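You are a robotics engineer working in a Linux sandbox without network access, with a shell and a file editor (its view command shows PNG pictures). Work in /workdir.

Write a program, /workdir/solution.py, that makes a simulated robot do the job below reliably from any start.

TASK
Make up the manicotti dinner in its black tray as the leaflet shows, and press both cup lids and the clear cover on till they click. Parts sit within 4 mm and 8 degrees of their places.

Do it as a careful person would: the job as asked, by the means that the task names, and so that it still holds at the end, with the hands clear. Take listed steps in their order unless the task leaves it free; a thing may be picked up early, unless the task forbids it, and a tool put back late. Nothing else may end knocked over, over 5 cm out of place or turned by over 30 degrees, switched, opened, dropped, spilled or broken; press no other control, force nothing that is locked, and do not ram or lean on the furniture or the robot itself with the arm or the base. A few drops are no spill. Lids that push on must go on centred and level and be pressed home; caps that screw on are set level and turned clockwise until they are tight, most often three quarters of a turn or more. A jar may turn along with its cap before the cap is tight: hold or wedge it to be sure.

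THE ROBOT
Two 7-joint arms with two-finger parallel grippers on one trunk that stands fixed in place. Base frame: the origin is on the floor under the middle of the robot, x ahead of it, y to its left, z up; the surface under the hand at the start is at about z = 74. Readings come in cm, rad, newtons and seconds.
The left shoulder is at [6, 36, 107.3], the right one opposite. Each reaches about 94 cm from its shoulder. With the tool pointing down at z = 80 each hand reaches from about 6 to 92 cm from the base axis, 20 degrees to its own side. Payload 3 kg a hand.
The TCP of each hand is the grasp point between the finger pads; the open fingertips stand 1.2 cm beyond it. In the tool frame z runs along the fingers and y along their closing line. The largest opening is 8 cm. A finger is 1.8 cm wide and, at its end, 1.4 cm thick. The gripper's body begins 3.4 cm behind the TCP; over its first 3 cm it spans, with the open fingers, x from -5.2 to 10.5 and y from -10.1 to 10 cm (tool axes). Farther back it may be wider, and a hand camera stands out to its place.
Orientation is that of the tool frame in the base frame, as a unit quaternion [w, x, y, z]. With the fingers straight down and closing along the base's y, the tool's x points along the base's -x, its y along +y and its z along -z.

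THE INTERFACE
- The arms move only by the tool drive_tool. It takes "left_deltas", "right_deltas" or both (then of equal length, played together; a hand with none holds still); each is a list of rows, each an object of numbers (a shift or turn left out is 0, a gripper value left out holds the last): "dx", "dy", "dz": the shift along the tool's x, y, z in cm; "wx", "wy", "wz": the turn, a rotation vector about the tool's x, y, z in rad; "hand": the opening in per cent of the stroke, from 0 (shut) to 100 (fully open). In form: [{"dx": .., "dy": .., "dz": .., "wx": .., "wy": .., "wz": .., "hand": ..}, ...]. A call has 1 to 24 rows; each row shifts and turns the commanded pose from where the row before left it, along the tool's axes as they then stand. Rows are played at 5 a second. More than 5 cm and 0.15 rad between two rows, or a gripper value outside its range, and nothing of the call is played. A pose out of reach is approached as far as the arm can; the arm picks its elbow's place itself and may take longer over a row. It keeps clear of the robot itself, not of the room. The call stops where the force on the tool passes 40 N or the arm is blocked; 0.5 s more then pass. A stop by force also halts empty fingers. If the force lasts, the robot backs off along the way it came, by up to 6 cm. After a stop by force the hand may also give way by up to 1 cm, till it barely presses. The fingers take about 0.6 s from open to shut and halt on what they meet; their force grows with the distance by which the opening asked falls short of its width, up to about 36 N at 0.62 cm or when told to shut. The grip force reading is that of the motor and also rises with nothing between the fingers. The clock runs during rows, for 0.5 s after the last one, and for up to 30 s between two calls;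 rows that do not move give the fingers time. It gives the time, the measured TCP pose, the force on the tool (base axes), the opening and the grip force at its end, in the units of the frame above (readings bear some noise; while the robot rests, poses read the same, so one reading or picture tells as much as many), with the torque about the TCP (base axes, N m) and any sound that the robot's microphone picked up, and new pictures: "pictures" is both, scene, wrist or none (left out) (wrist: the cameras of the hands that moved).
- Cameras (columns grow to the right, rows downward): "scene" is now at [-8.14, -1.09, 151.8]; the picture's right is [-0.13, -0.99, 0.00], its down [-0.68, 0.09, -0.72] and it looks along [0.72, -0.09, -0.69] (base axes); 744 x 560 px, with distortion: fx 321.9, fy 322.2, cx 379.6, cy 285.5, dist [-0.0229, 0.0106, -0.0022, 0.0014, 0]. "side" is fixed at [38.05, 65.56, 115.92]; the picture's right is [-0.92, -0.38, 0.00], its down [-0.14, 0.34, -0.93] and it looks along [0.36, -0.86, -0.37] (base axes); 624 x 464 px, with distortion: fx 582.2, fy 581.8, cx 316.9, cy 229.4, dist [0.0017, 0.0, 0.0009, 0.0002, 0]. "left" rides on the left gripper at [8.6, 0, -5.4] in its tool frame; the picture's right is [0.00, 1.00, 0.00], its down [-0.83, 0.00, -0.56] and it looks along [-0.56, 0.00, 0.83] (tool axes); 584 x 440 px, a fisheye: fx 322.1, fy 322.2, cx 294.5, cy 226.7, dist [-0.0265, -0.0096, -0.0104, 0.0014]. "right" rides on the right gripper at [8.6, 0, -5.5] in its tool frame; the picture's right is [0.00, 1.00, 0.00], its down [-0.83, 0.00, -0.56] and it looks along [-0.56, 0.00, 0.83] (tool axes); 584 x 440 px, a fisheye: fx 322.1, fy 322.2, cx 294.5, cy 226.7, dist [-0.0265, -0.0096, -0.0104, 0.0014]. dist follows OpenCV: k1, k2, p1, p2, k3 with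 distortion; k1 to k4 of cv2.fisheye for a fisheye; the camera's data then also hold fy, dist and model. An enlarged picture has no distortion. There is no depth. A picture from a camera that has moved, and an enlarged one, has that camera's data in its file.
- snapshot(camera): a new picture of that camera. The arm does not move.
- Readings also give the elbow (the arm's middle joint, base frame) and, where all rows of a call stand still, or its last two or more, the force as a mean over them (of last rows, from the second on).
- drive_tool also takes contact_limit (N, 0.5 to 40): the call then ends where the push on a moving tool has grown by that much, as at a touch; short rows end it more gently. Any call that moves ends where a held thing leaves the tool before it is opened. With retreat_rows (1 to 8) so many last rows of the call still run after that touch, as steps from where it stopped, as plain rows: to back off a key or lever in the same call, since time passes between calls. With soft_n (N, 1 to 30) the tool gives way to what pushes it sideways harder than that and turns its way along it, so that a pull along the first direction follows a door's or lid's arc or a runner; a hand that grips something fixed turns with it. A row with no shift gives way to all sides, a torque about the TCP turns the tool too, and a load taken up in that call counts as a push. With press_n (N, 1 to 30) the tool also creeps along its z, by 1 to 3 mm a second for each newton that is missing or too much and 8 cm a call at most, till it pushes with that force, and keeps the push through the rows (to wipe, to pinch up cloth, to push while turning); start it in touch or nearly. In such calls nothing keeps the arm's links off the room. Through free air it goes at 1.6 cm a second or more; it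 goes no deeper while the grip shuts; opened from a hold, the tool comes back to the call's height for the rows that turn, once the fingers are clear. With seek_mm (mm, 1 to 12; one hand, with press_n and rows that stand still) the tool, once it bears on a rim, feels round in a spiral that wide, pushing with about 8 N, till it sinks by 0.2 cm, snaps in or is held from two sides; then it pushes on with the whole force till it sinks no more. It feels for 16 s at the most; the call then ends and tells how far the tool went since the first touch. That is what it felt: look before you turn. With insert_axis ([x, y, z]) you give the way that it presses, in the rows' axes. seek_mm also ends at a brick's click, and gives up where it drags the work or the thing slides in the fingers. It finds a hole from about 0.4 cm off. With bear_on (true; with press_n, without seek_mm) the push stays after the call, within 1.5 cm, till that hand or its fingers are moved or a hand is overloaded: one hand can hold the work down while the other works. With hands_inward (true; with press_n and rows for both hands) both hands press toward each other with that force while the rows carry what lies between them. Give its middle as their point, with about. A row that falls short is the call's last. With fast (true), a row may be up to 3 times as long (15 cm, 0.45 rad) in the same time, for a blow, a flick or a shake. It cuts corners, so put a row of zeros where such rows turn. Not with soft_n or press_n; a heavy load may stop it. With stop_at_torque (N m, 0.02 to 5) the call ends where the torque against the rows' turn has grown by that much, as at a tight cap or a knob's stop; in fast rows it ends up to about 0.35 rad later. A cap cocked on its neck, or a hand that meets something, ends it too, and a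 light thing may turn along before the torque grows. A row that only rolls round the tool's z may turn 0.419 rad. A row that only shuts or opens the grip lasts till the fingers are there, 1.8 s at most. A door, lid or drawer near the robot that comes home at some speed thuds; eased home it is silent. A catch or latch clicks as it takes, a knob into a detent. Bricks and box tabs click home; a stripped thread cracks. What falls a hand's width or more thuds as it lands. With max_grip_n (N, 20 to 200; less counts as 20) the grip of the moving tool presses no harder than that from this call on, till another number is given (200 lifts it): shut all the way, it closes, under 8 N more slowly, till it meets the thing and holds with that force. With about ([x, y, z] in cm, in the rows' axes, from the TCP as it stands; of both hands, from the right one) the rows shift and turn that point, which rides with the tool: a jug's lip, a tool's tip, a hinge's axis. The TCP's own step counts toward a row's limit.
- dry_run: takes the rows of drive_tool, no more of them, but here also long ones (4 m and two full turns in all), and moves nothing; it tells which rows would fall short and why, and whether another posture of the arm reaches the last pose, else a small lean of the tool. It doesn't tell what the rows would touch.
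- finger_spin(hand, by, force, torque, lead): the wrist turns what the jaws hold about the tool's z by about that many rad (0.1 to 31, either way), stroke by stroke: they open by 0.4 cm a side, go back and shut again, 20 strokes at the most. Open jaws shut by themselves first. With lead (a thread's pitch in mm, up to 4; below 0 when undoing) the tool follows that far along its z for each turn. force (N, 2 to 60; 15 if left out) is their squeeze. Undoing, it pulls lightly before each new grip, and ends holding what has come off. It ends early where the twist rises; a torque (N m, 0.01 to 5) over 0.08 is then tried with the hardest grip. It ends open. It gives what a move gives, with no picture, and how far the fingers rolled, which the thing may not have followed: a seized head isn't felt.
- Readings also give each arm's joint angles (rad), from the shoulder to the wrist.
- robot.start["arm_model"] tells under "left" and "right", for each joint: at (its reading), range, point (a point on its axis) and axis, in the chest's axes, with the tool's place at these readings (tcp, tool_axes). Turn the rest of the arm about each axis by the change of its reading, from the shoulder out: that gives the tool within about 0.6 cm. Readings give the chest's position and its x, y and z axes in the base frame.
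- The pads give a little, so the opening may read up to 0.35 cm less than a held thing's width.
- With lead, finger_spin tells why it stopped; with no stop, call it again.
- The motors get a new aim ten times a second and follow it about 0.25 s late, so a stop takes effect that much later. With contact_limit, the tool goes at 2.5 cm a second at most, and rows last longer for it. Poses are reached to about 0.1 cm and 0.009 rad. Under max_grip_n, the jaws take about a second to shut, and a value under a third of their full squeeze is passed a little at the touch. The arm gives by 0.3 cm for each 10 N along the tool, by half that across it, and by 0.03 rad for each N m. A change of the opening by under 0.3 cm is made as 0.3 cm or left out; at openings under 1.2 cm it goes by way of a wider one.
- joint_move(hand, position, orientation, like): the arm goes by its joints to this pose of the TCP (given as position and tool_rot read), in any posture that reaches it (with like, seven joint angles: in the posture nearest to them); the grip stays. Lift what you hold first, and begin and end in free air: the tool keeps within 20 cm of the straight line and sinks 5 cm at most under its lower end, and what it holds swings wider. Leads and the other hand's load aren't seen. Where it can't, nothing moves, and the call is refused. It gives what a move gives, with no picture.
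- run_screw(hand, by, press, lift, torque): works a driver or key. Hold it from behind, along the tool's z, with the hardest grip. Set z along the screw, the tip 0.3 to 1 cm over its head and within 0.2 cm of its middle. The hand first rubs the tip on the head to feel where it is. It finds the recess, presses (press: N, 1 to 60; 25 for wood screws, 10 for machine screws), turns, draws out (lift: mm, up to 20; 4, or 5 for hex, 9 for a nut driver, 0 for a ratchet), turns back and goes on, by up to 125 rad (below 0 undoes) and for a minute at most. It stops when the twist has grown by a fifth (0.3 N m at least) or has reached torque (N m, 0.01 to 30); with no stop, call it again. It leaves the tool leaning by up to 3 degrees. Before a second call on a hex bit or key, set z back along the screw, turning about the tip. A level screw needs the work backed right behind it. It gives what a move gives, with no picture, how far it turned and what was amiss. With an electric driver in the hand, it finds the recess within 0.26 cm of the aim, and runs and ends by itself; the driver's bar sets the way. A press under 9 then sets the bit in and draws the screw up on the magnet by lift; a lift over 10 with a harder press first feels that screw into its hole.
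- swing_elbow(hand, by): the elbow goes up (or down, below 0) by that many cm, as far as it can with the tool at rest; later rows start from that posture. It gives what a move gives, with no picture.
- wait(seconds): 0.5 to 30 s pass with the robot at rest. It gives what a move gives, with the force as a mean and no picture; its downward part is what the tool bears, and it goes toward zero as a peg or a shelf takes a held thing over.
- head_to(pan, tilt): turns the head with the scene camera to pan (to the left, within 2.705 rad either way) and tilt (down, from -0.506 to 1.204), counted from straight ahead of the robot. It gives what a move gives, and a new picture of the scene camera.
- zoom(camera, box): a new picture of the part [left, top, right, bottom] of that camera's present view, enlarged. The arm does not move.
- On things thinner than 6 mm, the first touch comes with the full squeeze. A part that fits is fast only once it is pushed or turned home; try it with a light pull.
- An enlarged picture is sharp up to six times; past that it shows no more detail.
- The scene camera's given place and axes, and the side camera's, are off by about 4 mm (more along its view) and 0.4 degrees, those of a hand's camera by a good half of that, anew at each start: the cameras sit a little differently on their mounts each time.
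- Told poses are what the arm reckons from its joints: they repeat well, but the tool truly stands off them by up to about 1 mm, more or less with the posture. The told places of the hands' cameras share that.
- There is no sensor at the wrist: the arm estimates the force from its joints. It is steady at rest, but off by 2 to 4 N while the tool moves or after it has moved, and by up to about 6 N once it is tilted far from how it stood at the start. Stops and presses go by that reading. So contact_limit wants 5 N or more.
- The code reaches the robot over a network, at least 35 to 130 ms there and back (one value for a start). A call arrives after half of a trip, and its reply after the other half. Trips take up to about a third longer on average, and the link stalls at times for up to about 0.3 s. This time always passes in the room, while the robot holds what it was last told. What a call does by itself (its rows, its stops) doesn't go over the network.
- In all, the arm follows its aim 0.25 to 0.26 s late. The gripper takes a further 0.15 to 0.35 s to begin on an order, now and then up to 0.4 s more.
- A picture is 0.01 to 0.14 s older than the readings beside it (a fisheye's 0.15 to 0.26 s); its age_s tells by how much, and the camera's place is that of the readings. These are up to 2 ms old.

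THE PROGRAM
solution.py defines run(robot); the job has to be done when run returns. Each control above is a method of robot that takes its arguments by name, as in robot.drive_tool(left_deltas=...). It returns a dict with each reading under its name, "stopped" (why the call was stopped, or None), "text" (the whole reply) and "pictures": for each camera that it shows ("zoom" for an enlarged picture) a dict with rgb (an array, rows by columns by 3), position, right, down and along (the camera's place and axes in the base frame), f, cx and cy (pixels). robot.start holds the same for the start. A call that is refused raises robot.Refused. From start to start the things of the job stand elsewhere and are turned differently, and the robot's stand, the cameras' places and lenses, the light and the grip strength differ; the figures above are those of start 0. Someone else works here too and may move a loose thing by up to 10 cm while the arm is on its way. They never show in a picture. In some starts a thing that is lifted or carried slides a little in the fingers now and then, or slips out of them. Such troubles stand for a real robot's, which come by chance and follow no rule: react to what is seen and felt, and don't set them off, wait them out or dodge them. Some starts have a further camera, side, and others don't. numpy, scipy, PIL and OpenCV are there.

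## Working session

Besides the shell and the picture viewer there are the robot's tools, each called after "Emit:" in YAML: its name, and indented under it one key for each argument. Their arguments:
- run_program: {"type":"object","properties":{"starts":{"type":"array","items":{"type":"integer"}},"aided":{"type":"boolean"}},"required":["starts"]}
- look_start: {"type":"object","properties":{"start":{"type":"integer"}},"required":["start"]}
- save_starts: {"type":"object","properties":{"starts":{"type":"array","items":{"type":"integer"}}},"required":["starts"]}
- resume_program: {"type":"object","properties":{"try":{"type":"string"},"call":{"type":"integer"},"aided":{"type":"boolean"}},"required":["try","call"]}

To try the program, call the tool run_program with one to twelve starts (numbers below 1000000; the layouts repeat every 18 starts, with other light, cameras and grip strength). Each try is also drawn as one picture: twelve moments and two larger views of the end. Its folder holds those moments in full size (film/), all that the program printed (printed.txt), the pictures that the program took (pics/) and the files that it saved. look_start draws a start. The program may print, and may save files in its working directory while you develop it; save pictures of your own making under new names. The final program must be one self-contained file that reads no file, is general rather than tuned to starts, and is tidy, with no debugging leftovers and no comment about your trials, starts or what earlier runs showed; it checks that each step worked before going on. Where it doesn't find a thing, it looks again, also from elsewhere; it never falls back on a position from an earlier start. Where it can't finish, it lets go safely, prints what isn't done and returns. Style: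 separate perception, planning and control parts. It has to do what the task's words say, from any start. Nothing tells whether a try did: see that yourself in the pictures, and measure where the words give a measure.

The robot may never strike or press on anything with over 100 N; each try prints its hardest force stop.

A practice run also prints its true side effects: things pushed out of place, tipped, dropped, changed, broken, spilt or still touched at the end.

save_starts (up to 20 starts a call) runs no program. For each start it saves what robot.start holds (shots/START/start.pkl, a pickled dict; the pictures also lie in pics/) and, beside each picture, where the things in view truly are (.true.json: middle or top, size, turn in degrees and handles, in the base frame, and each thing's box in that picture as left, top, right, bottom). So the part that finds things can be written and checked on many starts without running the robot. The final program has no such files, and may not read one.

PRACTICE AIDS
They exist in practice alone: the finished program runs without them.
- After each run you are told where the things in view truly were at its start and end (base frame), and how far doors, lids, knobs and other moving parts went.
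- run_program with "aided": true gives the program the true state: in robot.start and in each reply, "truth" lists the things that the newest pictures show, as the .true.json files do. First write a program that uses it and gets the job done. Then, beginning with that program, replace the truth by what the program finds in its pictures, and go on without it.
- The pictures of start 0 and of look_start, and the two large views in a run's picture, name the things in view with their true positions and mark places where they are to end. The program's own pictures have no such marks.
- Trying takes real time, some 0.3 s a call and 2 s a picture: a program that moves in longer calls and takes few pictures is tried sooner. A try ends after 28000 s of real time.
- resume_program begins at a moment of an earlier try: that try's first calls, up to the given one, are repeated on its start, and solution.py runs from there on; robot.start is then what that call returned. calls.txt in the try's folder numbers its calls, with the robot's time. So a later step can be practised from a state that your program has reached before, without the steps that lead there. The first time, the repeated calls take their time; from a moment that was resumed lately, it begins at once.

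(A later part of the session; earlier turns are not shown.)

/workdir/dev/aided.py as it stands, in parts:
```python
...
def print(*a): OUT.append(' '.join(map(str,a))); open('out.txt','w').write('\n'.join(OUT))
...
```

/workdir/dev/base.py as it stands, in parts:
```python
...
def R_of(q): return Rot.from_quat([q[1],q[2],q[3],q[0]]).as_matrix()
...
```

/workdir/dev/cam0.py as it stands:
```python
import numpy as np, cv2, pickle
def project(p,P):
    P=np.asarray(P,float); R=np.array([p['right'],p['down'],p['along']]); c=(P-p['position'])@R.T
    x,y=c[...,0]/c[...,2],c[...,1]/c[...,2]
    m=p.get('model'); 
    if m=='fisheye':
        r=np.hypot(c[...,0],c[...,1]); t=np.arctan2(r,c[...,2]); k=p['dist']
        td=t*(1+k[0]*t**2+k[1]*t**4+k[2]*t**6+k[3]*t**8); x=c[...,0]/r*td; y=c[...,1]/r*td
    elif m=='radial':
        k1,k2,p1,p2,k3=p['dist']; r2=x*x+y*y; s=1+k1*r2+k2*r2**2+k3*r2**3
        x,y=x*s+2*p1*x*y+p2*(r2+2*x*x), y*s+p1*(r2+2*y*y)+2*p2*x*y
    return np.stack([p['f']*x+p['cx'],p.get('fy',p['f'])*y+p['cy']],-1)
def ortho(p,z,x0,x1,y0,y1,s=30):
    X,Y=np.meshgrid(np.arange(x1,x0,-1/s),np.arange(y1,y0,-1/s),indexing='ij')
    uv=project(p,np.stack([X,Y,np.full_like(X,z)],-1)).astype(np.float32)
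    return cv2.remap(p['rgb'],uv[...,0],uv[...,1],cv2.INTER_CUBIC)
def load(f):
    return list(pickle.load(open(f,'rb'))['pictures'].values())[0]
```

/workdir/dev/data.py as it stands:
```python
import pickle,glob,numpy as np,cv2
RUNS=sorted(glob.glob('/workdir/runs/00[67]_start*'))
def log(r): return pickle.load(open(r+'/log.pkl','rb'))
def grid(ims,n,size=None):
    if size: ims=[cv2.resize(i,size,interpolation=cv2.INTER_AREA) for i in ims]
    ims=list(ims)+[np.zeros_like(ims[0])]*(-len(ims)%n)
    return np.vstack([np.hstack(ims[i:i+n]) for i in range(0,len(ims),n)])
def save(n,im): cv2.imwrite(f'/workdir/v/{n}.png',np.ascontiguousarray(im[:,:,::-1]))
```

View /workdir/v/a.png

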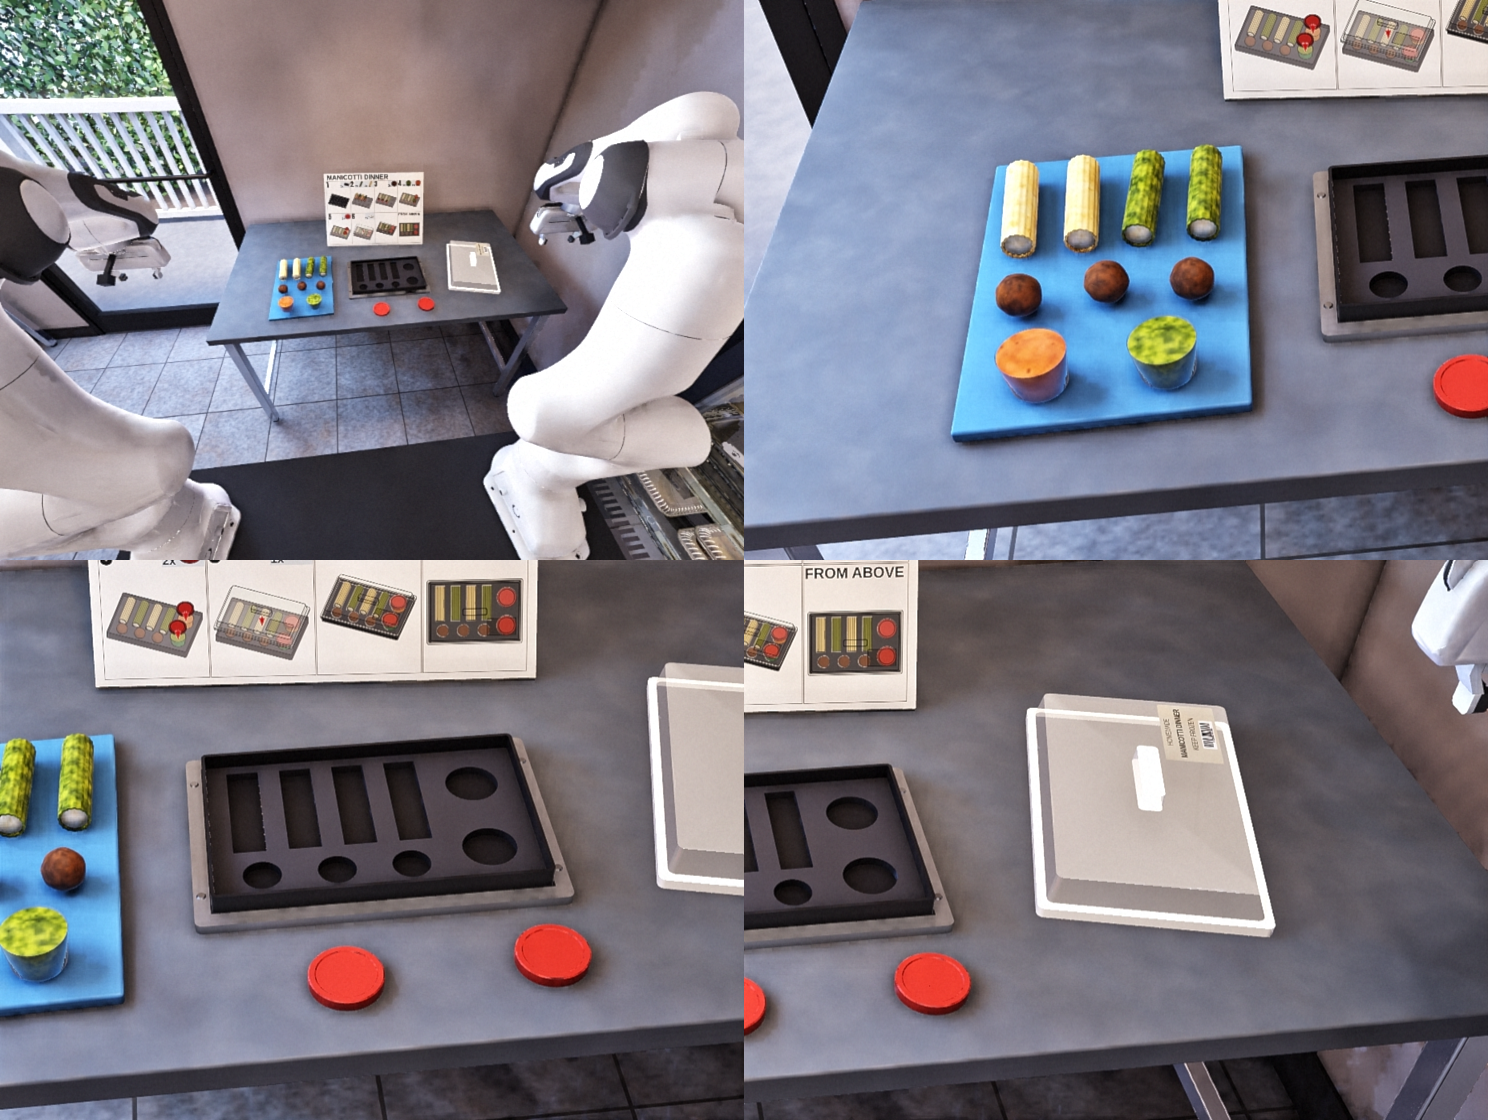

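View /workdir/v/b.png

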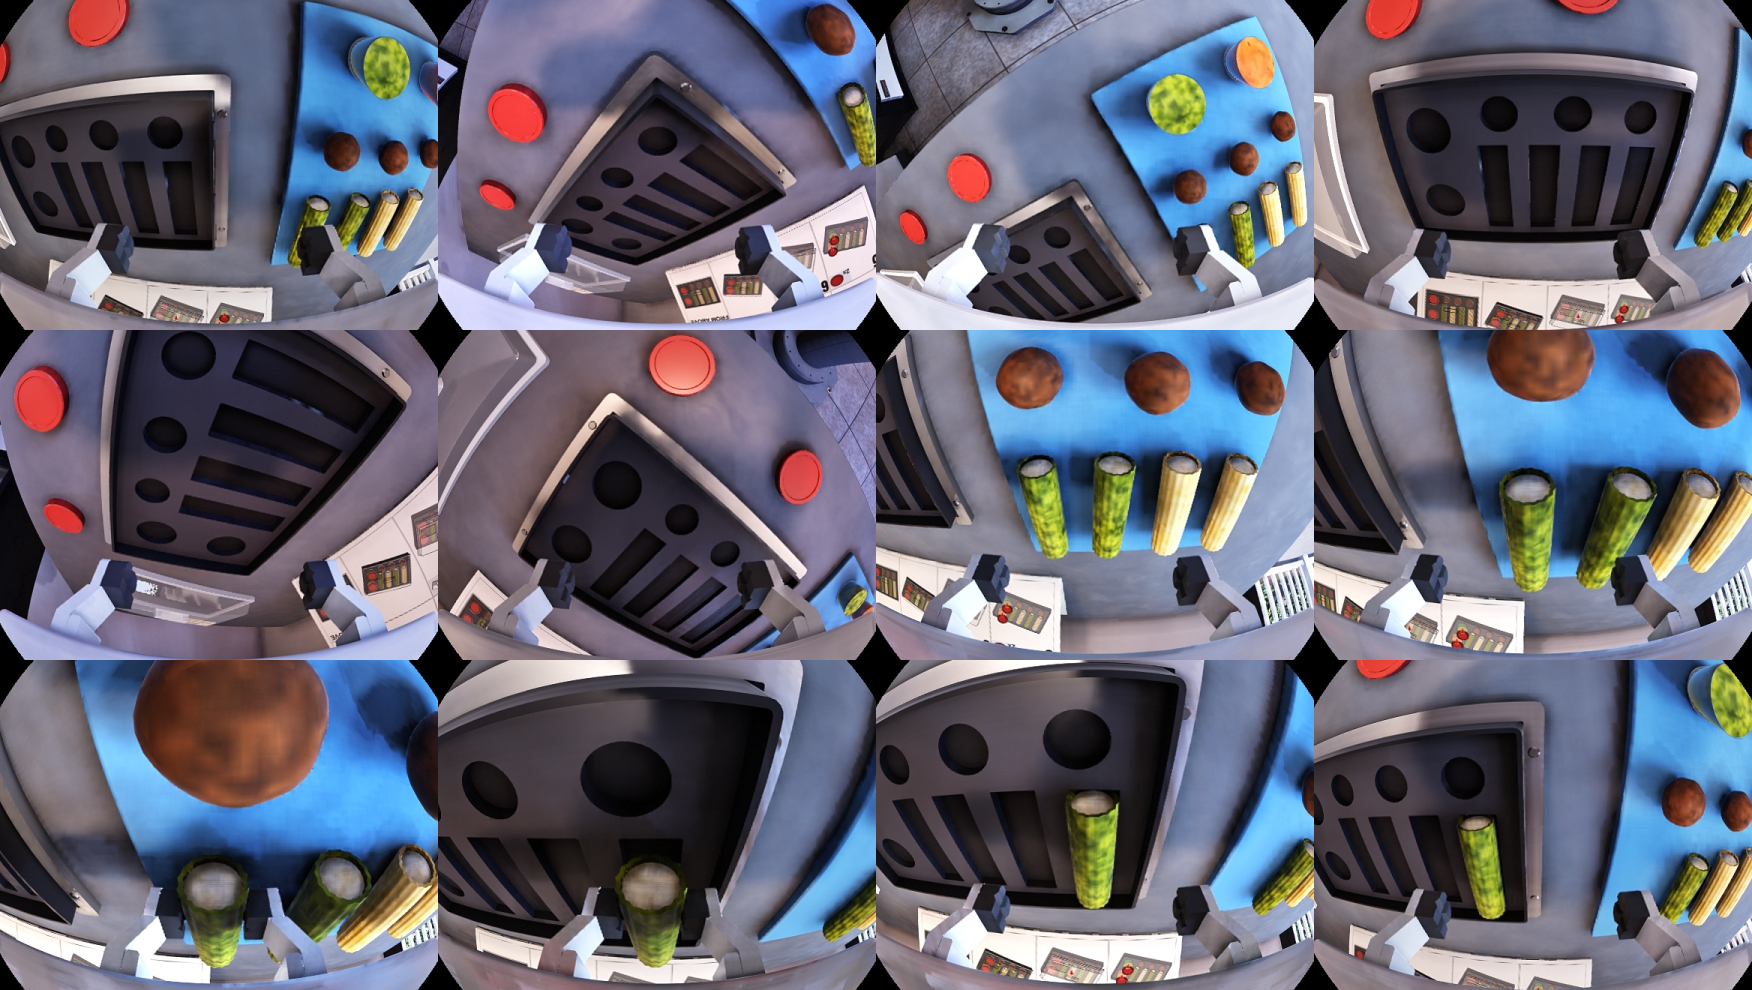

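```bash
cd /workdir && cat > /tmp/a.py <<'E'
import sys; sys.path.insert(0,'dev')
from data import *
L=log('/workdir/runs/007_start11')
ims=[]
for n in ('cheese','meatball','marinara','lid','cover'):
    es=[e for e in L if n in (e.get('name') or '')]
    for tag in ('look1','gripped','held','placed'):
        ims.append([e for e in es if e['tag']==tag][-1]['pic']['rgb'])
save('b',grid(ims,4,(467,352)))
E
python /tmp/a.py
```

```text
(no output)
```

View /workdir/v/b.png

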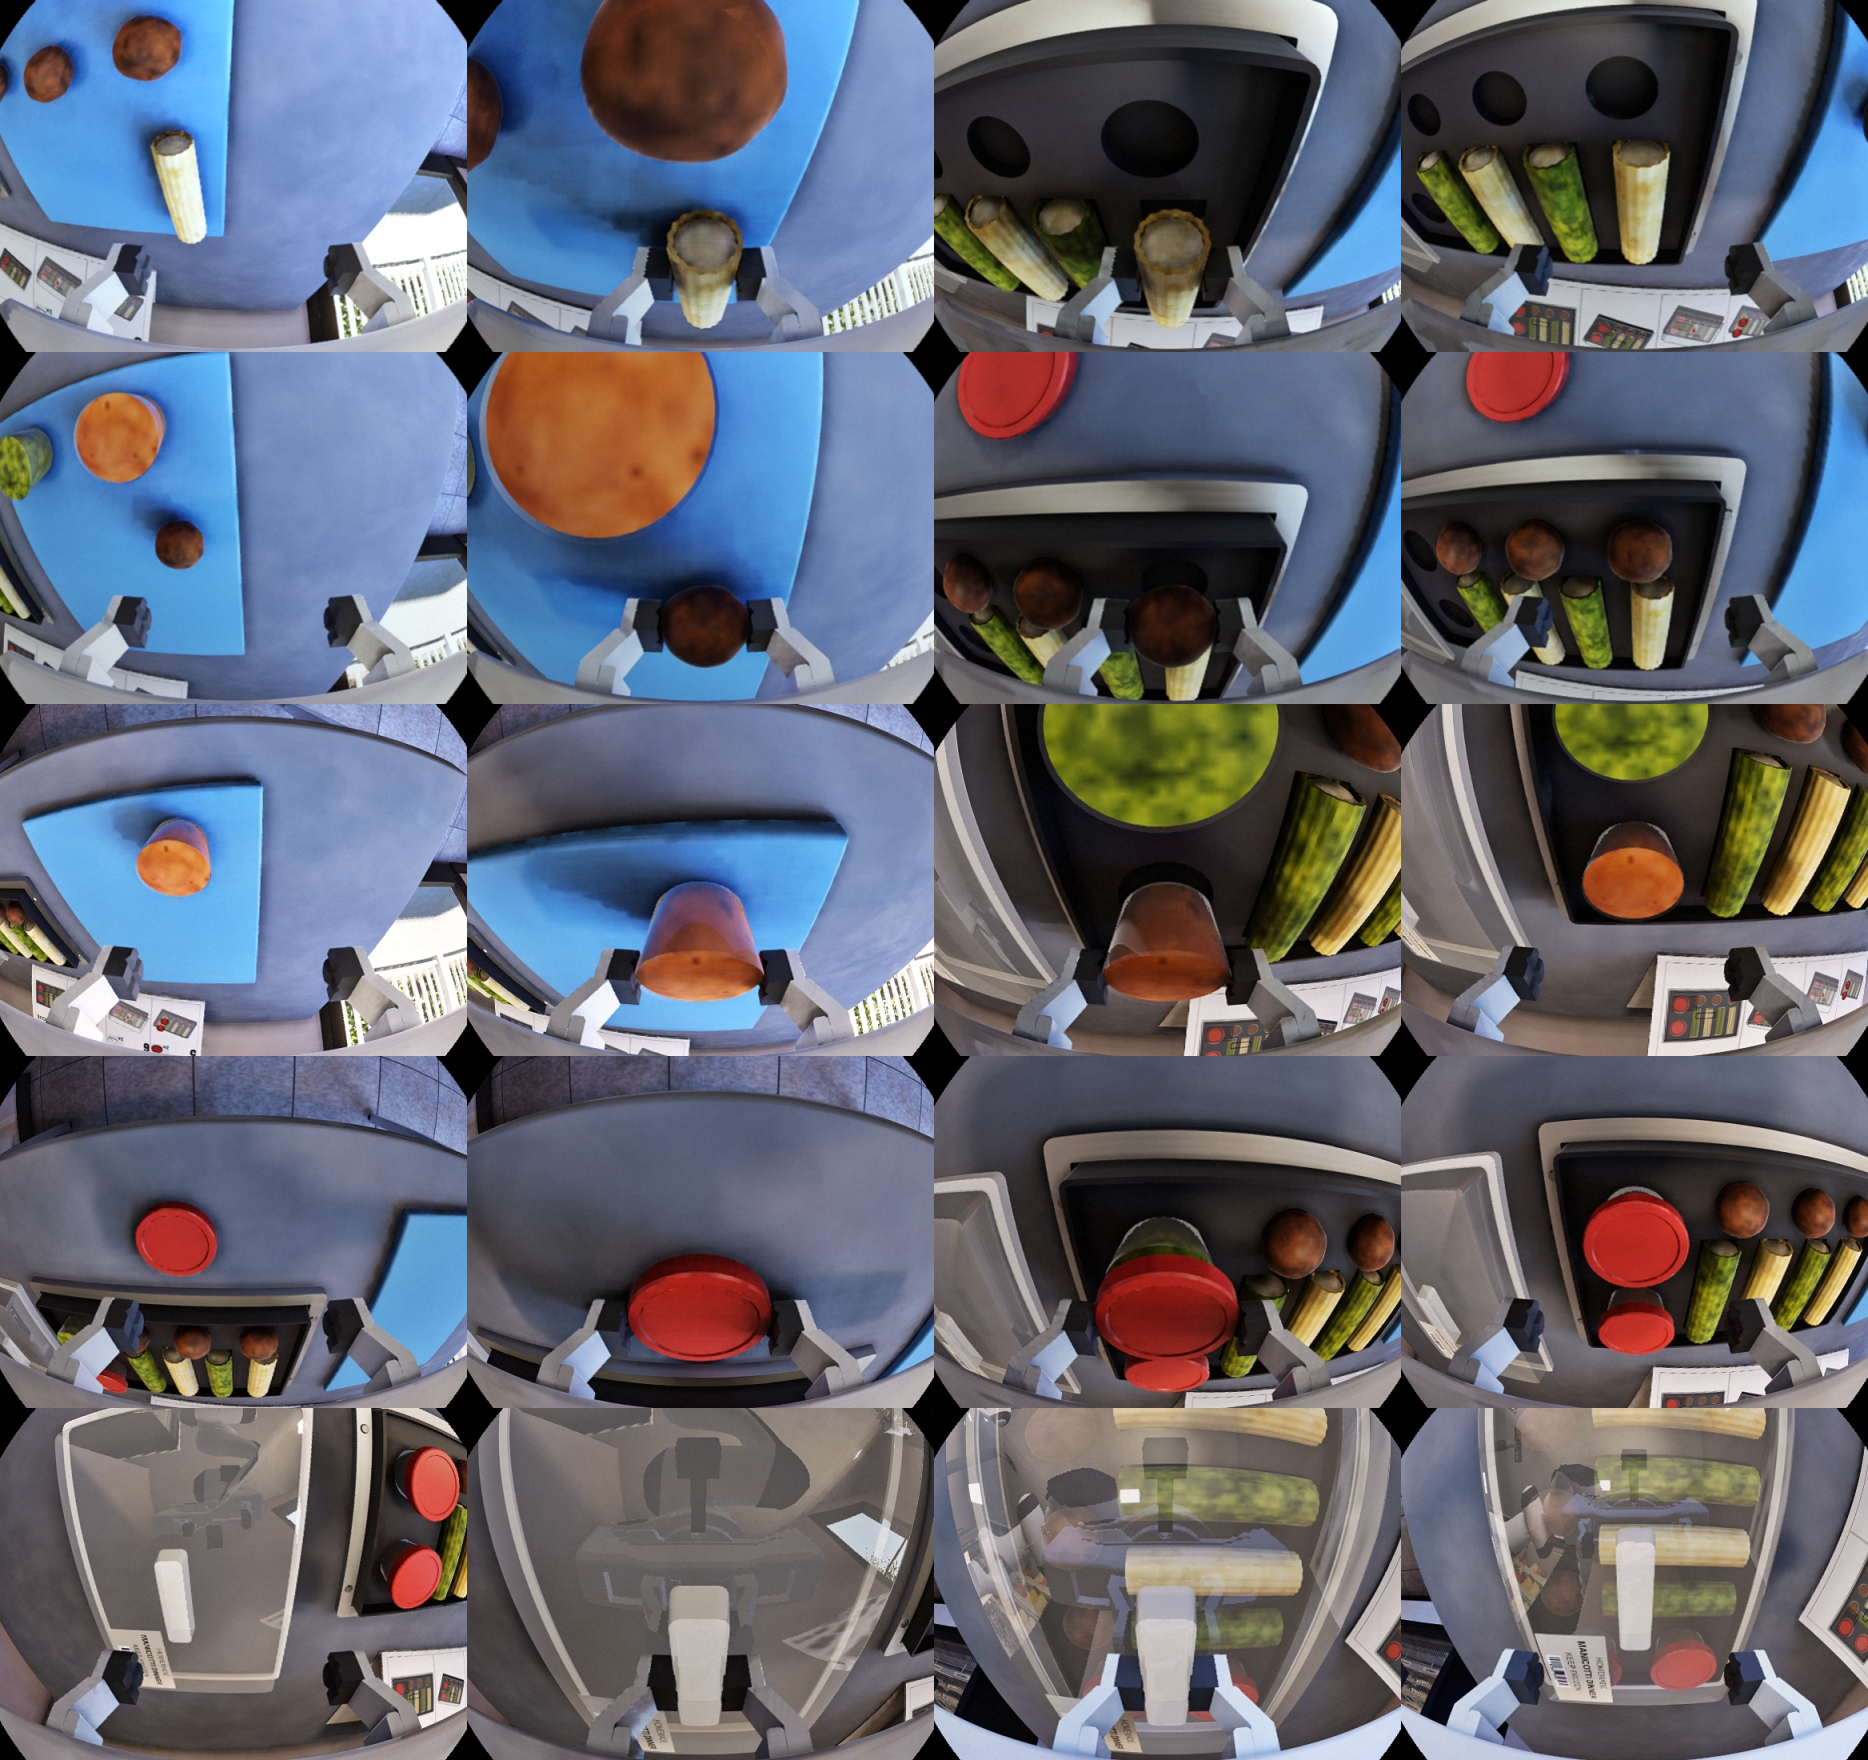

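```bash
mkdir -p /workdir/src && cd /workdir && cat > src/a_geometry.py <<'E'
"""Make up the manicotti dinner in its tray and press the lids and the cover on.

Lengths are in cm and poses in the robot's base frame unless a name says otherwise.
The file has five parts: geometry, the things of the job, perception, planning and control.
"""
import copy
import itertools
from dataclasses import dataclass

import cv2
import numpy as np
from scipy.spatial.transform import Rotation

# ======================================================================================
# Geometry
# ======================================================================================

X, Y, Z = np.eye(3)


def unit(v):
    return v / np.maximum(np.linalg.norm(v, axis=-1, keepdims=True), 1e-12)


def turn(axis, degrees):
    return Rotation.from_rotvec(np.radians(degrees) * axis).as_matrix()


def angle_between(a, b):
    return np.degrees(np.arccos(np.clip(a @ b, -1, 1)))


def ramp(value, zero, one):
    return np.clip((value - zero) / (one - zero), 0, 1)


class Pose:
    """A rigid frame: its origin p and its axes as the columns of R."""

    def __init__(self, p=(0, 0, 0), R=np.eye(3)):
        self.p = np.array(p, float)
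        self.R = np.array(R, float)

    def __matmul__(self, other):
        return Pose(self.apply(other.p), self.R @ other.R)

    def inverse(self):
        return Pose(-self.p @ self.R, self.R.T)

    def apply(self, points):
        return points @ self.R.T + self.p

    def shifted(self, by):
        return Pose(self.p + by, self.R)

    def nudged(self, change, axes=np.eye(3)):
        """Shifted by change[:3] and turned about its origin by change[3:], both along axes."""
        spin = Rotation.from_rotvec(axes @ change[3:]).as_matrix()
        return Pose(self.p + axes @ change[:3], spin @ self.R)

    @property
    def yaw(self):
        return np.degrees(np.arctan2(self.R[1, 0], self.R[0, 0]))


def circle(radius, count):
    angles = np.linspace(0, 2 * np.pi, count, endpoint=False)
    return radius * np.stack([np.cos(angles), np.sin(angles), np.zeros(count)], 1)


def lathe(profile, count=48):
    """Points on a body turned about z from (height, radius) pairs."""
    return np.vstack([circle(radius, count) + height * Z for height, radius in profile])


def lattice(low, high, step):
    """Points that fill a box, its faces included."""
    axes = [np.linspace(a, b, int(np.ceil((b - a) / step)) + 1) for a, b in zip(low, high)]
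    return np.stack(np.meshgrid(*axes, indexing="ij"), -1).reshape(-1, len(axes))


def rectangle(half_x, half_y, step, corner):
    """Points along the sides of a level rectangle, short of its corners, and their normals."""
    points, normals = [], []
    for normal, reach, span in ((X, half_x, half_y), (Y, half_y, half_x)):
        along = lattice([corner - span], [span - corner], step) * np.cross(Z, normal)
        for side in (normal, -normal):
            points.append(along + reach * side)
            normals.append(np.tile(side, (len(along), 1)))
    return np.vstack(points), np.vstack(normals)
E
cat > /tmp/a.py <<'E'
import sys; sys.path.insert(0,'dev')
from data import *
from cam0 import project
from base import R_of
import itertools
L=log('/workdir/runs/007_start11')
ims=[]
for e in [L[7],[e for e in L if e['tag']=='gripped'][0],[e for e in L if e['tag']=='gripped'][-1],[e for e in L if e['tag']=='held' and 'lid' in e['name']][-1]]:
    h=e['hand']; p=np.array(e['state'][h+'_position']); R=R_of(e['state'][h+'_tool_rot']); w=e['state'][h+'_grip_width']
    im=cv2.resize(e['pic']['rgb'],None,fx=1.6,fy=1.6)
    def line(a,b,c=(255,0,0)):
        P=np.linspace(a,b,30)@R.T+p; uv=(project(e['pic'],P)+.5)*1.6-.5; cv2.polylines(im,[np.int32(uv)],False,c,1)
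    for s in(1,-1):
        for z in (1.2,-1.2):
            q=[[.9,s*w/2,z],[.9,s*(w/2+1.4),z],[-.9,s*(w/2+1.4),z],[-.9,s*w/2,z]]
            for i in range(4): line(q[i],q[i-1],(255,0,0) if z>0 else (255,255,0))
        for k in range(0,5): line([.9,s*(w/2+k),-3.4],[.9,s*(w/2+k),-2.4],(0,255,0))
    line([1.5,-10,-3.4],[1.5,10,-3.4],(0,255,255))
    ims.append(im[350:])
save('b',grid(ims,2))
print({k:v for k,v in L[7]['pic'].items() if k!='rgb'})
print({k:v for k,v in L[0]['pic'].items() if k!='rgb'})
print({k:v for k,v in L[1]['pic'].items() if k!='rgb'},L[1]['pic']['rgb'].shape)
E
python /tmp/a.py
```

```text
{'position': array([ 65.4 , -13.92,  93.48]), 'right': array([-4.0e-04,  1.0e+00, -2.4e-03]), 'down': array([0.8287, 0.0016, 0.5598]), 'along': array([ 0.5598, -0.0018, -0.8287]), 'f': 322.1, 'cx': 294.5, 'cy': 226.7, 'fy': 322.2, 'dist': array([-0.0265, -0.0096, -0.0104,  0.0014]), 'model': 'fisheye', 'age_s': 0.235}
{'position': array([ -8.11,  -0.98, 151.83]), 'right': array([-1.198e-01, -9.928e-01,  1.000e-04]), 'down': array([-0.6832,  0.0824, -0.7256]), 'along': array([ 0.7203, -0.0869, -0.6882]), 'f': 301.3, 'cx': 379.6, 'cy': 285.5, 'fy': 301.6, 'dist': array([-0.0229,  0.0106, -0.0022,  0.0014,  0.    ]), 'model': 'radial', 'age_s': 0.085}
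{'position': array([ -8.11,  -1.02, 151.83]), 'right': array([-1.199e-01, -9.928e-01, -2.000e-04]), 'down': array([-0.6832,  0.0826, -0.7255]), 'along': array([ 0.7203, -0.0869, -0.6882]), 'f': 1362.5, 'cx': 719.4, 'cy': 278.7, 'age_s': 0.079} (564, 744, 3)
```

View /workdir/v/b.png

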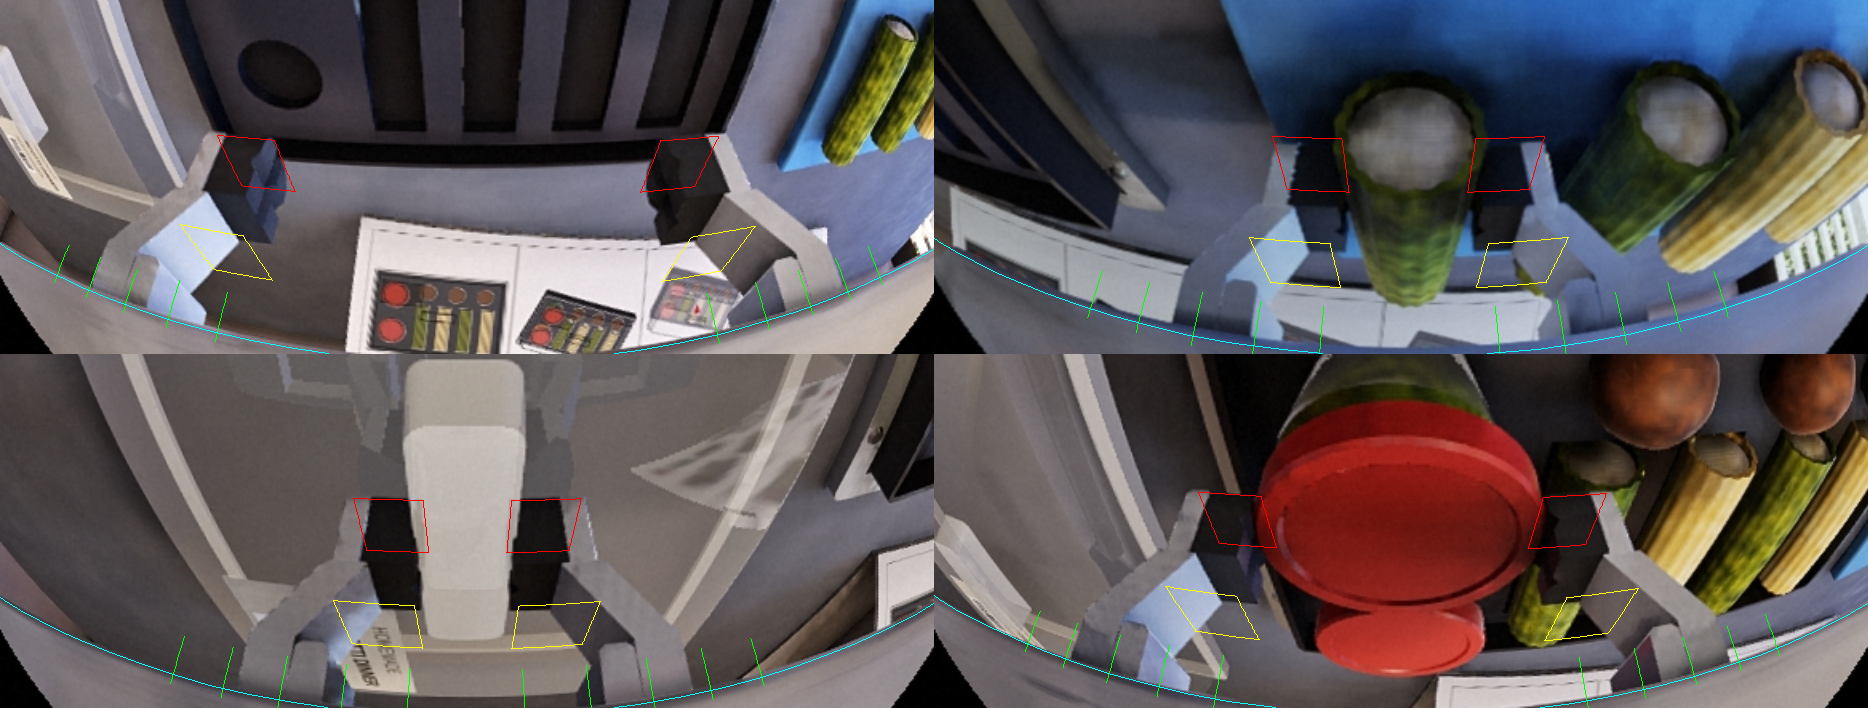

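```bash
cd /workdir && cat > src/b_things.py <<'E'


# ======================================================================================
# The things of the job and the gripper
# ======================================================================================

TABLE_Z = 74.0
BOARD_THICKNESS = 1.2
WORK_LOW, WORK_HIGH = np.array([50.0, -68.0]), np.array([99.0, 45.0])


@dataclass(frozen=True, eq=False)
class Kind:
    """A kind of part. Its frame has z up and, where the part is long, x along it."""

    name: str
    form: str
    count: int
    size: tuple         # length, width, height
    skin: np.ndarray    # points on the convex coloured body that the cameras see
    hue: tuple          # middle and half range, degrees
    saturation: tuple   # ramp from none to full
    brightness: tuple


ROLL = lathe([(-5.0, 1.35), (5.0, 1.35)]) @ turn(Y, 90).T
BALL = lathe([(1.7 * np.sin(a), 1.85 * np.cos(a)) for a in np.linspace(-1.5, 1.5, 21)], 40)
SAUCE = lathe([(-1.7, 1.95), (1.8, 2.4)])
DISC = lathe([(-0.5, 2.9), (0.5, 2.9)])

CHEESE = Kind("cheese manicotti", "roll", 2, (10, 2.7, 2.7), ROLL, (44, 22), (0.05, 0.2), (30, 70))
SPINACH = Kind("spinach manicotti", "roll", 2, (10, 2.7, 2.7), ROLL, (74, 30), (0.2, 0.45), (6, 16))
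MEATBALL = Kind("meatball", "ball", 3, (3.7, 3.7, 3.4), BALL, (12, 18), (0.2, 0.45), (6, 16))
MARINARA = Kind("marinara cup", "cup", 1, (5.2, 5.2, 3.6), SAUCE, (22, 14), (0.2, 0.45), (25, 60))
PESTO = Kind("pesto cup", "cup", 1, (5.2, 5.2, 3.6), SAUCE, (78, 30), (0.2, 0.45), (6, 16))
LID = Kind("cup lid", "lid", 2, (5.8, 5.8, 1.0), DISC, (0, 9), (0.35, 0.6), (20, 45))

# The tray's frame: origin on the table under its middle, x to its back, y to its left.
TRAY_HALF = (9.0, 13.75)
TRAY_WALL, TRAY_FLOOR, TRAY_DECK, TRAY_RIM = 0.25, 0.4, 1.2, 2.6
SLOT_HALF, BALL_POCKET, CUP_POCKET = (5.125, 1.36), 1.58, 2.27
SLOTS = [np.array([2.6, 10.25 - 4.6 * i, 0]) for i in range(4)]
BALL_POCKETS = [np.array([-5.4, 9.45 - 6.1 * i, 0]) for i in range(3)]
CUP_POCKETS = [np.array([4.1, -9.45, 0]), np.array([-4.1, -9.45, 0])]

# A finger in the tool frame: z, and how far its two sides stand out from the pad's face.
FINGER = [(1.2, 0.0, 1.4), (-0.1, 0.0, 1.4), (-1.6, 0.9, 3.1), (-3.4, 1.0, 3.5)]
FINGER_HALF_WIDTH = 0.9
PALM_Z = -3.4
E
cat > src/c_vision.py <<'E'


# ======================================================================================
# Perception
# ======================================================================================


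class View:
    """A picture and the camera that took it."""

    def __init__(self, picture, tool=None, opening=8.0):
        self.picture = picture
        self.told_axes = np.array([picture["right"], picture["down"], picture["along"]], float)
        self.axes, self.eye = self.told_axes, np.array(picture["position"], float)
        self.focal = picture["f"]
        self.rgb = cv2.GaussianBlur(picture["rgb"].astype(np.float32), (0, 0), 0.7)
        self.maps = {}
        self.clear = self._unobstructed(tool, opening)

    def mounted(self, error):
        """The same picture with the camera shifted and turned on its mount by error."""
        view = copy.copy(self)
        view.eye = self.picture["position"] + error[:3] @ self.told_axes
        view.axes = Rotation.from_rotvec(error[3:]).as_matrix() @ self.told_axes
        return view

    def project(self, points):
        local = (points - self.eye) @ self.axes.T
        x, y, z = local[..., 0], local[..., 1], local[..., 2]
        model = self.picture.get("model")
        if model == "fisheye":
            r = np.maximum(np.hypot(x, y), 1e-9)
            angle = np.minimum(np.arctan2(r, z), 1.3)
            bent = angle * np.polyval([*self.picture["dist"][::-1], 1], angle ** 2)
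            x, y = x * bent / r, y * bent / r
        else:
            x, y = x / np.maximum(z, 1e-3), y / np.maximum(z, 1e-3)
            if model is not None:
                k1, k2, p1, p2, k3 = self.picture["dist"]
                r2 = x * x + y * y
                scale = np.polyval([k3, k2, k1, 1], r2)
                x, y = (x * scale + 2 * p1 * x * y + p2 * (r2 + 2 * x * x),
                        y * scale + 2 * p2 * x * y + p1 * (r2 + 2 * y * y))
        return np.stack([self.focal * x + self.picture["cx"],
                         self.picture.get("fy", self.focal) * y + self.picture["cy"]], -1)

    def pixels_per_cm(self, points):
        return self.focal / np.linalg.norm(points - self.eye, axis=-1)

    def _unobstructed(self, tool, opening):
        """1 where the picture shows the room, 0 on the gripper and outside the lens's circle."""
        rows, columns = self.rgb.shape[:2]
        clear = np.ones((rows, columns), np.float32)
        if tool is not None:
            clear[:] = 0
            middle = (round(self.picture["cx"]), round(self.picture["cy"]))
            cv2.circle(clear, middle, round(0.97 * self.focal), 1, -1)
            for side, pair in itertools.product((1, -1), zip(FINGER, FINGER[1:])):
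                corners = [[x, side * (opening / 2 + y), z + 0.05] for z, near, far in pair
                           for y in (near + 0.1, far + 0.15) for x in (-1.0, 1.05)]
                pixels = self.project(tool.apply(np.array(corners)))
                cv2.fillConvexPoly(clear, cv2.convexHull(np.int32(pixels.round())), 0)
            palm = self.project(tool.apply(np.linspace([2.1, -12, PALM_Z], [2.1, 12, PALM_Z], 25)))
            cv2.fillPoly(clear, [np.int32([*palm, (2 * columns, rows), (-columns, rows)])], 0)
        return clear

    def colour(self, kind):
        """How much each pixel looks like that kind of part, from 0 to 1."""
        if kind not in self.maps:
            hue, saturation, value = cv2.split(cv2.cvtColor(self.rgb, cv2.COLOR_RGB2HSV))
            off = np.abs((hue - kind.hue[0] + 180) % 360 - 180) / kind.hue[1]
            self.maps[kind] = np.float32(ramp(off, 1.4, 0.9) * ramp(saturation, *kind.saturation)
                                         * ramp(value, *kind.brightness))
        return self.maps[kind]

    def shade(self):
        """The logarithm of each pixel's brightness."""
        if "shade" not in self.maps:
            self.maps["shade"] = np.log(self.rgb.mean(2) + 6)
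        return self.maps["shade"]


def sample(image, pixels):
    """The image's values at an array of pixel positions; 0 outside it."""
    flat = np.float32(np.clip(pixels, -9, 9999)).reshape(-1, 2)
    padded = np.pad(flat, ((0, -len(flat) % 256), (0, 0))).reshape(-1, 256, 2)
    values = cv2.remap(image, padded, None, cv2.INTER_LINEAR).reshape(-1, *image.shape[2:])
    return values[:len(flat)].reshape(pixels.shape[:-1] + image.shape[2:])


def silhouette(skin, eye, count):
    """Evenly spread points on the outline of a convex body seen from eye, and their normals."""
    along = unit(skin.mean(0) - eye)
    right = unit(np.cross(along, np.eye(3)[np.argmin(np.abs(along))]))
    rays = skin - eye
    flat = rays @ np.array([right, np.cross(along, right)]).T / np.maximum(rays @ along, 0.1)[:, None]
    hull = cv2.convexHull(np.float32(flat * 1000), returnPoints=False).ravel()
    corners = skin[np.append(hull, hull[0])]
    lengths = np.linalg.norm(np.diff(unit(corners - eye), axis=0), axis=1) + 1e-9
    places = np.interp(np.linspace(0, lengths.sum(), count, endpoint=False) + 1e-6,
                       np.append(0, np.cumsum(lengths)), np.arange(len(corners)))
    side = np.minimum(places.astype(int), len(hull) - 1)
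    steps = np.diff(corners, axis=0)[side]
    points = corners[side] + (places - side)[:, None] * steps
    normals = unit(np.cross(steps, points - eye))
    return points, normals * np.sign((normals * (points - skin.mean(0))).sum(1))[:, None]


STEP = 0.5      # pixels between the samples on a line across an edge
MARGIN = 8      # samples on each side of an edge that its test looks at


def rise(profiles, span):
    """For each place on a line: the mean of the span samples after it less that of those before."""
    sums = np.cumsum(np.pad(profiles, [(0, 0), (1, 0)] + [(0, 0)] * (profiles.ndim - 2)), 1)
    at = np.arange(MARGIN, profiles.shape[1] - MARGIN)
    return (sums[:, at + span + 1] - sums[:, at + 1] - sums[:, at] + sums[:, at - span]) / span


class PartModel:
    """A part as the cameras see it: a coloured convex body."""

    def __init__(self, kind):
        self.kind = kind

    def outline(self, eye):
        return silhouette(self.kind.skin, eye, 90)

    def evidence(self, view, lines):
        leaving = np.maximum(-rise(sample(view.colour(self.kind), lines).mean(2), MARGIN), 0)
        step = np.linalg.norm(rise(np.sqrt(sample(view.rgb, lines).mean(2)), 2), axis=-1)
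        return leaving * np.sqrt(step / 2)


class TrayModel:
    """The tray's pockets, which are darker than its deck, and its rim against the table."""

    def __init__(self):
        edges = []
        for middle in SLOTS:
            points, normals = rectangle(*SLOT_HALF, 0.55, 0.35)
            edges.append((points + middle, normals))
        for middles, radius in ((BALL_POCKETS, BALL_POCKET), (CUP_POCKETS, CUP_POCKET)):
            edges += [(circle(radius, 28) + middle, circle(1, 28)) for middle in middles]
        self.points = np.vstack([points for points, _ in edges]) + TRAY_DECK * Z
        self.normals = np.vstack([normals for _, normals in edges])
        self.rim, self.rim_normals = rectangle(*TRAY_HALF, 1.0, 1.2)
        self.rim += TRAY_RIM * Z

    def outline(self, eye):
        rays = eye - self.points
        at_rim = self.points + rays * ((TRAY_RIM - TRAY_DECK + 0.2) / rays[:, 2:])
        open_to_view = (np.abs(at_rim[:, :2]) < np.subtract(TRAY_HALF, 0.5)).all(1)
        against_table = ((self.rim - eye) * self.rim_normals).sum(1) > 1
        return (np.vstack([self.points[open_to_view], self.rim[against_table]]),
                np.vstack([self.normals[open_to_view], self.rim_normals[against_table]]))

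    def evidence(self, view, lines):
        return np.clip(rise(sample(view.shade(), lines).mean(2), 3), 0, None) * 2.5


def find_edges(view, model, pose, reach, hidden=None):
    """Look across the model's outline, reach cm to either side, for its edge in the picture.

    Gives the outline's points (model frame), the pixels found, their normals and weights.
    """
    points, normals = model.outline(pose.inverse().apply(view.eye))
    world, outward = pose.apply(points), normals @ pose.R.T
    pixels = view.project(world)
    along = unit(view.project(world + 0.01 * np.cross(outward, Z if isinstance(model, TrayModel) else unit(world - view.eye))) - pixels)
    across = along[:, ::-1] * [1, -1]
    across *= np.sign(((view.project(world + 0.01 * outward) - pixels) * across).sum(1))[:, None]
    widths = np.clip(reach * view.pixels_per_cm(world), 2.5, 40)
    steps = int(widths.max() / STEP) + 1
    offsets = np.arange(-steps - MARGIN, steps + MARGIN + 1) * STEP
    lines = (pixels[:, None, None] + offsets[:, None, None] * across[:, None, None]
             + np.array([-1.5, 0, 1.5])[:, None] * along[:, None, None])
    offsets = offsets[MARGIN:-MARGIN]
    clear = sample(view.clear if hidden is None else view.clear * (1 - hidden), lines[:, :, 1])
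    clear = np.min([clear[:, k:k + len(offsets)] for k in (2, MARGIN, 2 * MARGIN - 2)], 0) > 0.99
    evidence = model.evidence(view, lines) * clear
    nearness = np.abs(offsets) / widths[:, None]
    best = (evidence * (1 - 0.4 * nearness ** 2) * (nearness <= 1)).argmax(1).clip(1, len(offsets) - 2)
    rows = np.arange(len(best))
    before, peak, after = (evidence[rows, best + k] for k in (-1, 0, 1))
    found = (peak > 0.12) & (peak >= before) & (peak >= after) & (before > 0) & (after > 0)
    shift = offsets[best] + STEP * (after - before) / np.maximum(2 * (2 * peak - before - after), 1e-6)
    hits = pixels + shift[:, None] * across
    return points[found], hits[found], across[found], np.minimum(peak[found] / 0.5, 1), clear[:, steps].sum()


def adjust(model, scene, spread, reaches, hidden=None):
    """Fit unknowns with a normal prior of that spread so that the model lies on its edges.

    scene(unknowns) lists (view, pose of the model). Gives the unknowns and the share of the
    visible outline that was found where the fit puts it.
    """
    state = np.zeros(len(spread))
    for reach in reaches:
        edges = [find_edges(view, model, pose, reach, hidden and hidden[i])
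                 for i, (view, pose) in enumerate(scene(state))]
        weights = np.concatenate([edge[3] for edge in edges])
        scales = np.concatenate([np.maximum(0.3 * reach * view.pixels_per_cm(pose.apply(edge[0])), 0.8)
                                 for (view, pose), edge in zip(scene(state), edges)])

        def misses(unknowns):
            return np.concatenate([((view.project(pose.apply(points)) - hits) * across).sum(1)
                                   for (view, pose), (points, hits, across, *_) in zip(scene(unknowns), edges)])

        miss = misses(state)
        slopes = np.stack([(misses(state + 1e-4 * e) - miss) / 1e-4 for e in np.eye(len(state))], 1)
        change = np.zeros(len(state))
        for softness in (3, 2, 1.4, 1, 1, 1):
            trust = weights / (1 + ((miss + slopes @ change) / (softness * scales)) ** 2) ** 2 / PIXEL_NOISE ** 2
            change = -np.linalg.solve(slopes.T * trust @ slopes + np.diag(spread ** -2.0),
                                      slopes.T * trust @ miss + state / spread ** 2)
        state = state + change
    agreeing = (np.abs(miss + slopes @ change) < 1.5 * scales).sum()
    return state, agreeing / max(sum(edge[4] for edge in edges), 25)


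PIXEL_NOISE = 2.0


def fit(model, views, guess, spread, reaches, axes=np.eye(3), hidden=None):
    """The pose near guess at which the model matches the views, and how well it does."""
    def scene(change):
        pose = guess.nudged(change, axes)
        return [(view, pose) for view in views]

    change, quality = adjust(model, scene, np.array(spread, float), reaches, hidden)
    return guess.nudged(change, axes), quality


TRAY = TrayModel()


def calibrate(views_by_camera, tray):
    """Find the tray's pose together with the error of each camera's mount."""
    names = list(views_by_camera)

    def scene(unknowns):
        pose = tray.nudged(unknowns[:6])
        return [(view.mounted(unknowns[6 * i + 6:6 * i + 12]), pose)
                for i, name in enumerate(names) for view in views_by_camera[name]]

    spread = np.array([1, 1, 0.02, 1e-4, 1e-4, 0.05] + [0.2, 0.2, 0.3, 0.006, 0.006, 0.006] * len(names))
    found, quality = adjust(TRAY, scene, spread, (0.6, 0.4, 0.25, 0.12, 0.08))
    return tray.nudged(found[:6]), dict(zip(names, found[6:].reshape(-1, 6))), quality
E
cat > dev/lib.py <<'E'
import sys,glob,time; sys.path.insert(0,'/workdir/dev')
from data import *
from base import R_of
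for f in sorted(glob.glob('/workdir/src/[a-e]*.py')): exec(compile(open(f).read(),f,'exec'))
np.set_printoptions(precision=3,suppress=True,linewidth=170)
def tool(e): h=e['hand']; return Pose(e['state'][h+'_position'],R_of(e['state'][h+'_tool_rot']))
def view(e,m=None):
    h=e['hand']
    v=View(e['pic'],tool(e),e['state'][h+'_grip_width']) if h else View(e['pic'])
    return v.mounted(m[h]) if m and h else v
KN={'frozen cheese manicotti':CHEESE,'frozen spinach manicotti':SPINACH,'frozen meatball':MEATBALL,'marinara portion cup':MARINARA,'pesto portion cup':PESTO,'portion cup lid':LID}
def tpose(t): return Pose(t['centre'],turn(Z,t['yaw']+(90 if 'manicotti' in t['name'] else 0)))
def draw(v,model,pose,reach=0.12,s=2,im=None,hidden=None):
    if im is None: im=cv2.resize(v.picture['rgb'],None,fx=s,fy=s,interpolation=cv2.INTER_CUBIC)
    pts=model.outline(pose.inverse().apply(v.eye))[0]
    for u in (v.project(pose.apply(pts))+.5)*s-.5: cv2.circle(im,tuple(int(round(a)) for a in u),1,(255,0,255),-1)
    for u in (find_edges(v,model,pose,reach,hidden)[1]+.5)*s-.5: cv2.circle(im,tuple(int(round(a)) for a in u),1,(0,255,255),-1)
    return im
E
cat > /tmp/a.py <<'E'
exec(open('dev/lib.py').read())
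M={}
for r in RUNS:
    L=log(r); V={h:[view(e) for e in L if e['tag']=='cal' and e['hand']==h] for h in('left','right')}
    t=time.time(); tray,m,q=calibrate(V,Pose([77.8,-14.2,74]))
    t=time.time()-t
    one=[calibrate({h:V[h]},Pose([77.8,-14.2,74]))[0].p[:2] for h in V]
    print(r[-7:],tray.p,round(tray.yaw,2),'%.2f %.1fs'%(q,t),*[(m[h]*[1,1,1,57,57,57]).round(2) for h in m],*[(o-[77.6,-14]).round(2) for o in one]); M[r]=(tray,m)
pickle.dump({r:(t.p,t.R,m) for r,(t,m) in M.items()},open('dev/mounts.pkl','wb'))
save('b',grid([draw(v.mounted(m[h]),TRAY,tray) for h in V for v in V[h]],3,(660,497)))
E
python /tmp/a.py
```

```text
_start1 [ 77.546 -14.02   74.004] -0.3 0.71 0.2s [ 0.09 -0.16  0.88  0.19 -0.3  -0.61] [ 0.19 -0.03 -0.43 -0.03  0.19 -0.18] [ 0.16 -0.01] [-0.08 -0.02]
_start2 [ 77.644 -13.997  74.002] -0.29 0.63 0.2s [-0.   -0.44 -0.1   0.26 -0.23 -0.61] [ 0.03  0.16 -0.09  0.15  0.47 -0.42] [0.19 0.15] [-0.01  0.  ]
_start3 [ 77.559 -14.001  74.   ] -0.44 0.68 0.2s [ 0.   -0.24 -0.34  0.19  0.11 -0.34] [-0.1   0.08 -0.07  0.26  0.24 -0.27] [0.06 0.06] [-0.08  0.  ]
_start4 [ 77.669 -14.021  74.001] -0.25 0.78 0.2s [ 0.18 -0.35  0.16  0.11 -0.31 -0.47] [-0.11  0.11 -0.05  0.13  0.13 -0.07] [0.12 0.01] [ 0.05 -0.03]
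_start5 [ 77.63  -13.914  74.004] 0.04 0.66 0.2s [-0.03 -0.22  0.39 -0.24  0.02 -0.04] [-0.16  0.09 -0.12 -0.15  0.03 -0.27] [-0.    0.16] [0.05 0.07]
_start6 [ 77.591 -14.044  74.001] 0.07 0.76 0.2s [ 0.23 -0.2  -0.18  0.15 -0.29  0.01] [-0.06 -0.11  0.19  0.13 -0.21  0.15] [-0.02 -0.19] [-0.   -0.04]
start10 [ 77.653 -14.005  73.999] -0.34 0.60 0.2s [ 0.36 -0.25 -0.47  0.34 -0.31 -0.64] [-0.04 -0.03  0.01  0.15  0.21 -0.23] [0.   0.13] [ 0.05 -0.  ]
start11 [ 77.585 -13.951  74.004] 0.07 0.74 0.2s [ 0.05 -0.15 -0.51  0.58  0.13 -0.24] [ 0.02  0.08  0.03  0.21 -0.35  0.25] [-0.    0.02] [-0.02  0.06]
start12 [ 77.615 -13.901  74.001] 0.07 0.71 0.1s [ 0.36 -0.03  0.22  0.18 -0.15  0.03] [0.11 0.33 0.01 0.48 0.37 0.02] [-0.17 -0.17] [-0.02  0.12]
start13 [ 77.613 -14.045  74.002] -0.28 0.72 0.1s [ 0.04 -0.18  0.1   0.09  0.04 -0.49] [-0.02  0.15  0.36  0.04  0.03 -0.32] [-0.12 -0.12] [ 0.08 -0.01]
_start2 [ 77.67  -13.923  74.004] -0.03 0.63 0.2s [ 0.08 -0.44 -0.18  0.23 -0.13 -0.26] [ 0.    0.08 -0.03  0.21  0.29 -0.29] [ 0.06 -0.08] [0.05 0.09]
_start7 [ 77.664 -14.061  73.999] -0.04 0.70 0.1s [ 0.07 -0.12  0.03  0.03 -0.12  0.  ] [ 0.14 -0.03 -0.17  0.05  0.19  0.01] [ 0.17 -0.11] [ 0.04 -0.06]
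_start8 [ 77.615 -13.931  74.004] -0.29 0.68 0.2s [ 0.11 -0.24  0.26  0.1  -0.13 -0.51] [-0.01 -0.13  0.38  0.16  0.19 -0.47] [0.18 0.19] [-0.03  0.07]
_start9 [ 77.627 -14.057  74.003] -0.31 0.78 0.1s [ 0.36  0.06 -0.33  0.34 -0.11 -0.25] [ 0.13  0.02 -0.34  0.16  0.02 -0.17] [-0.06 -0.1 ] [ 0.02 -0.06]
```

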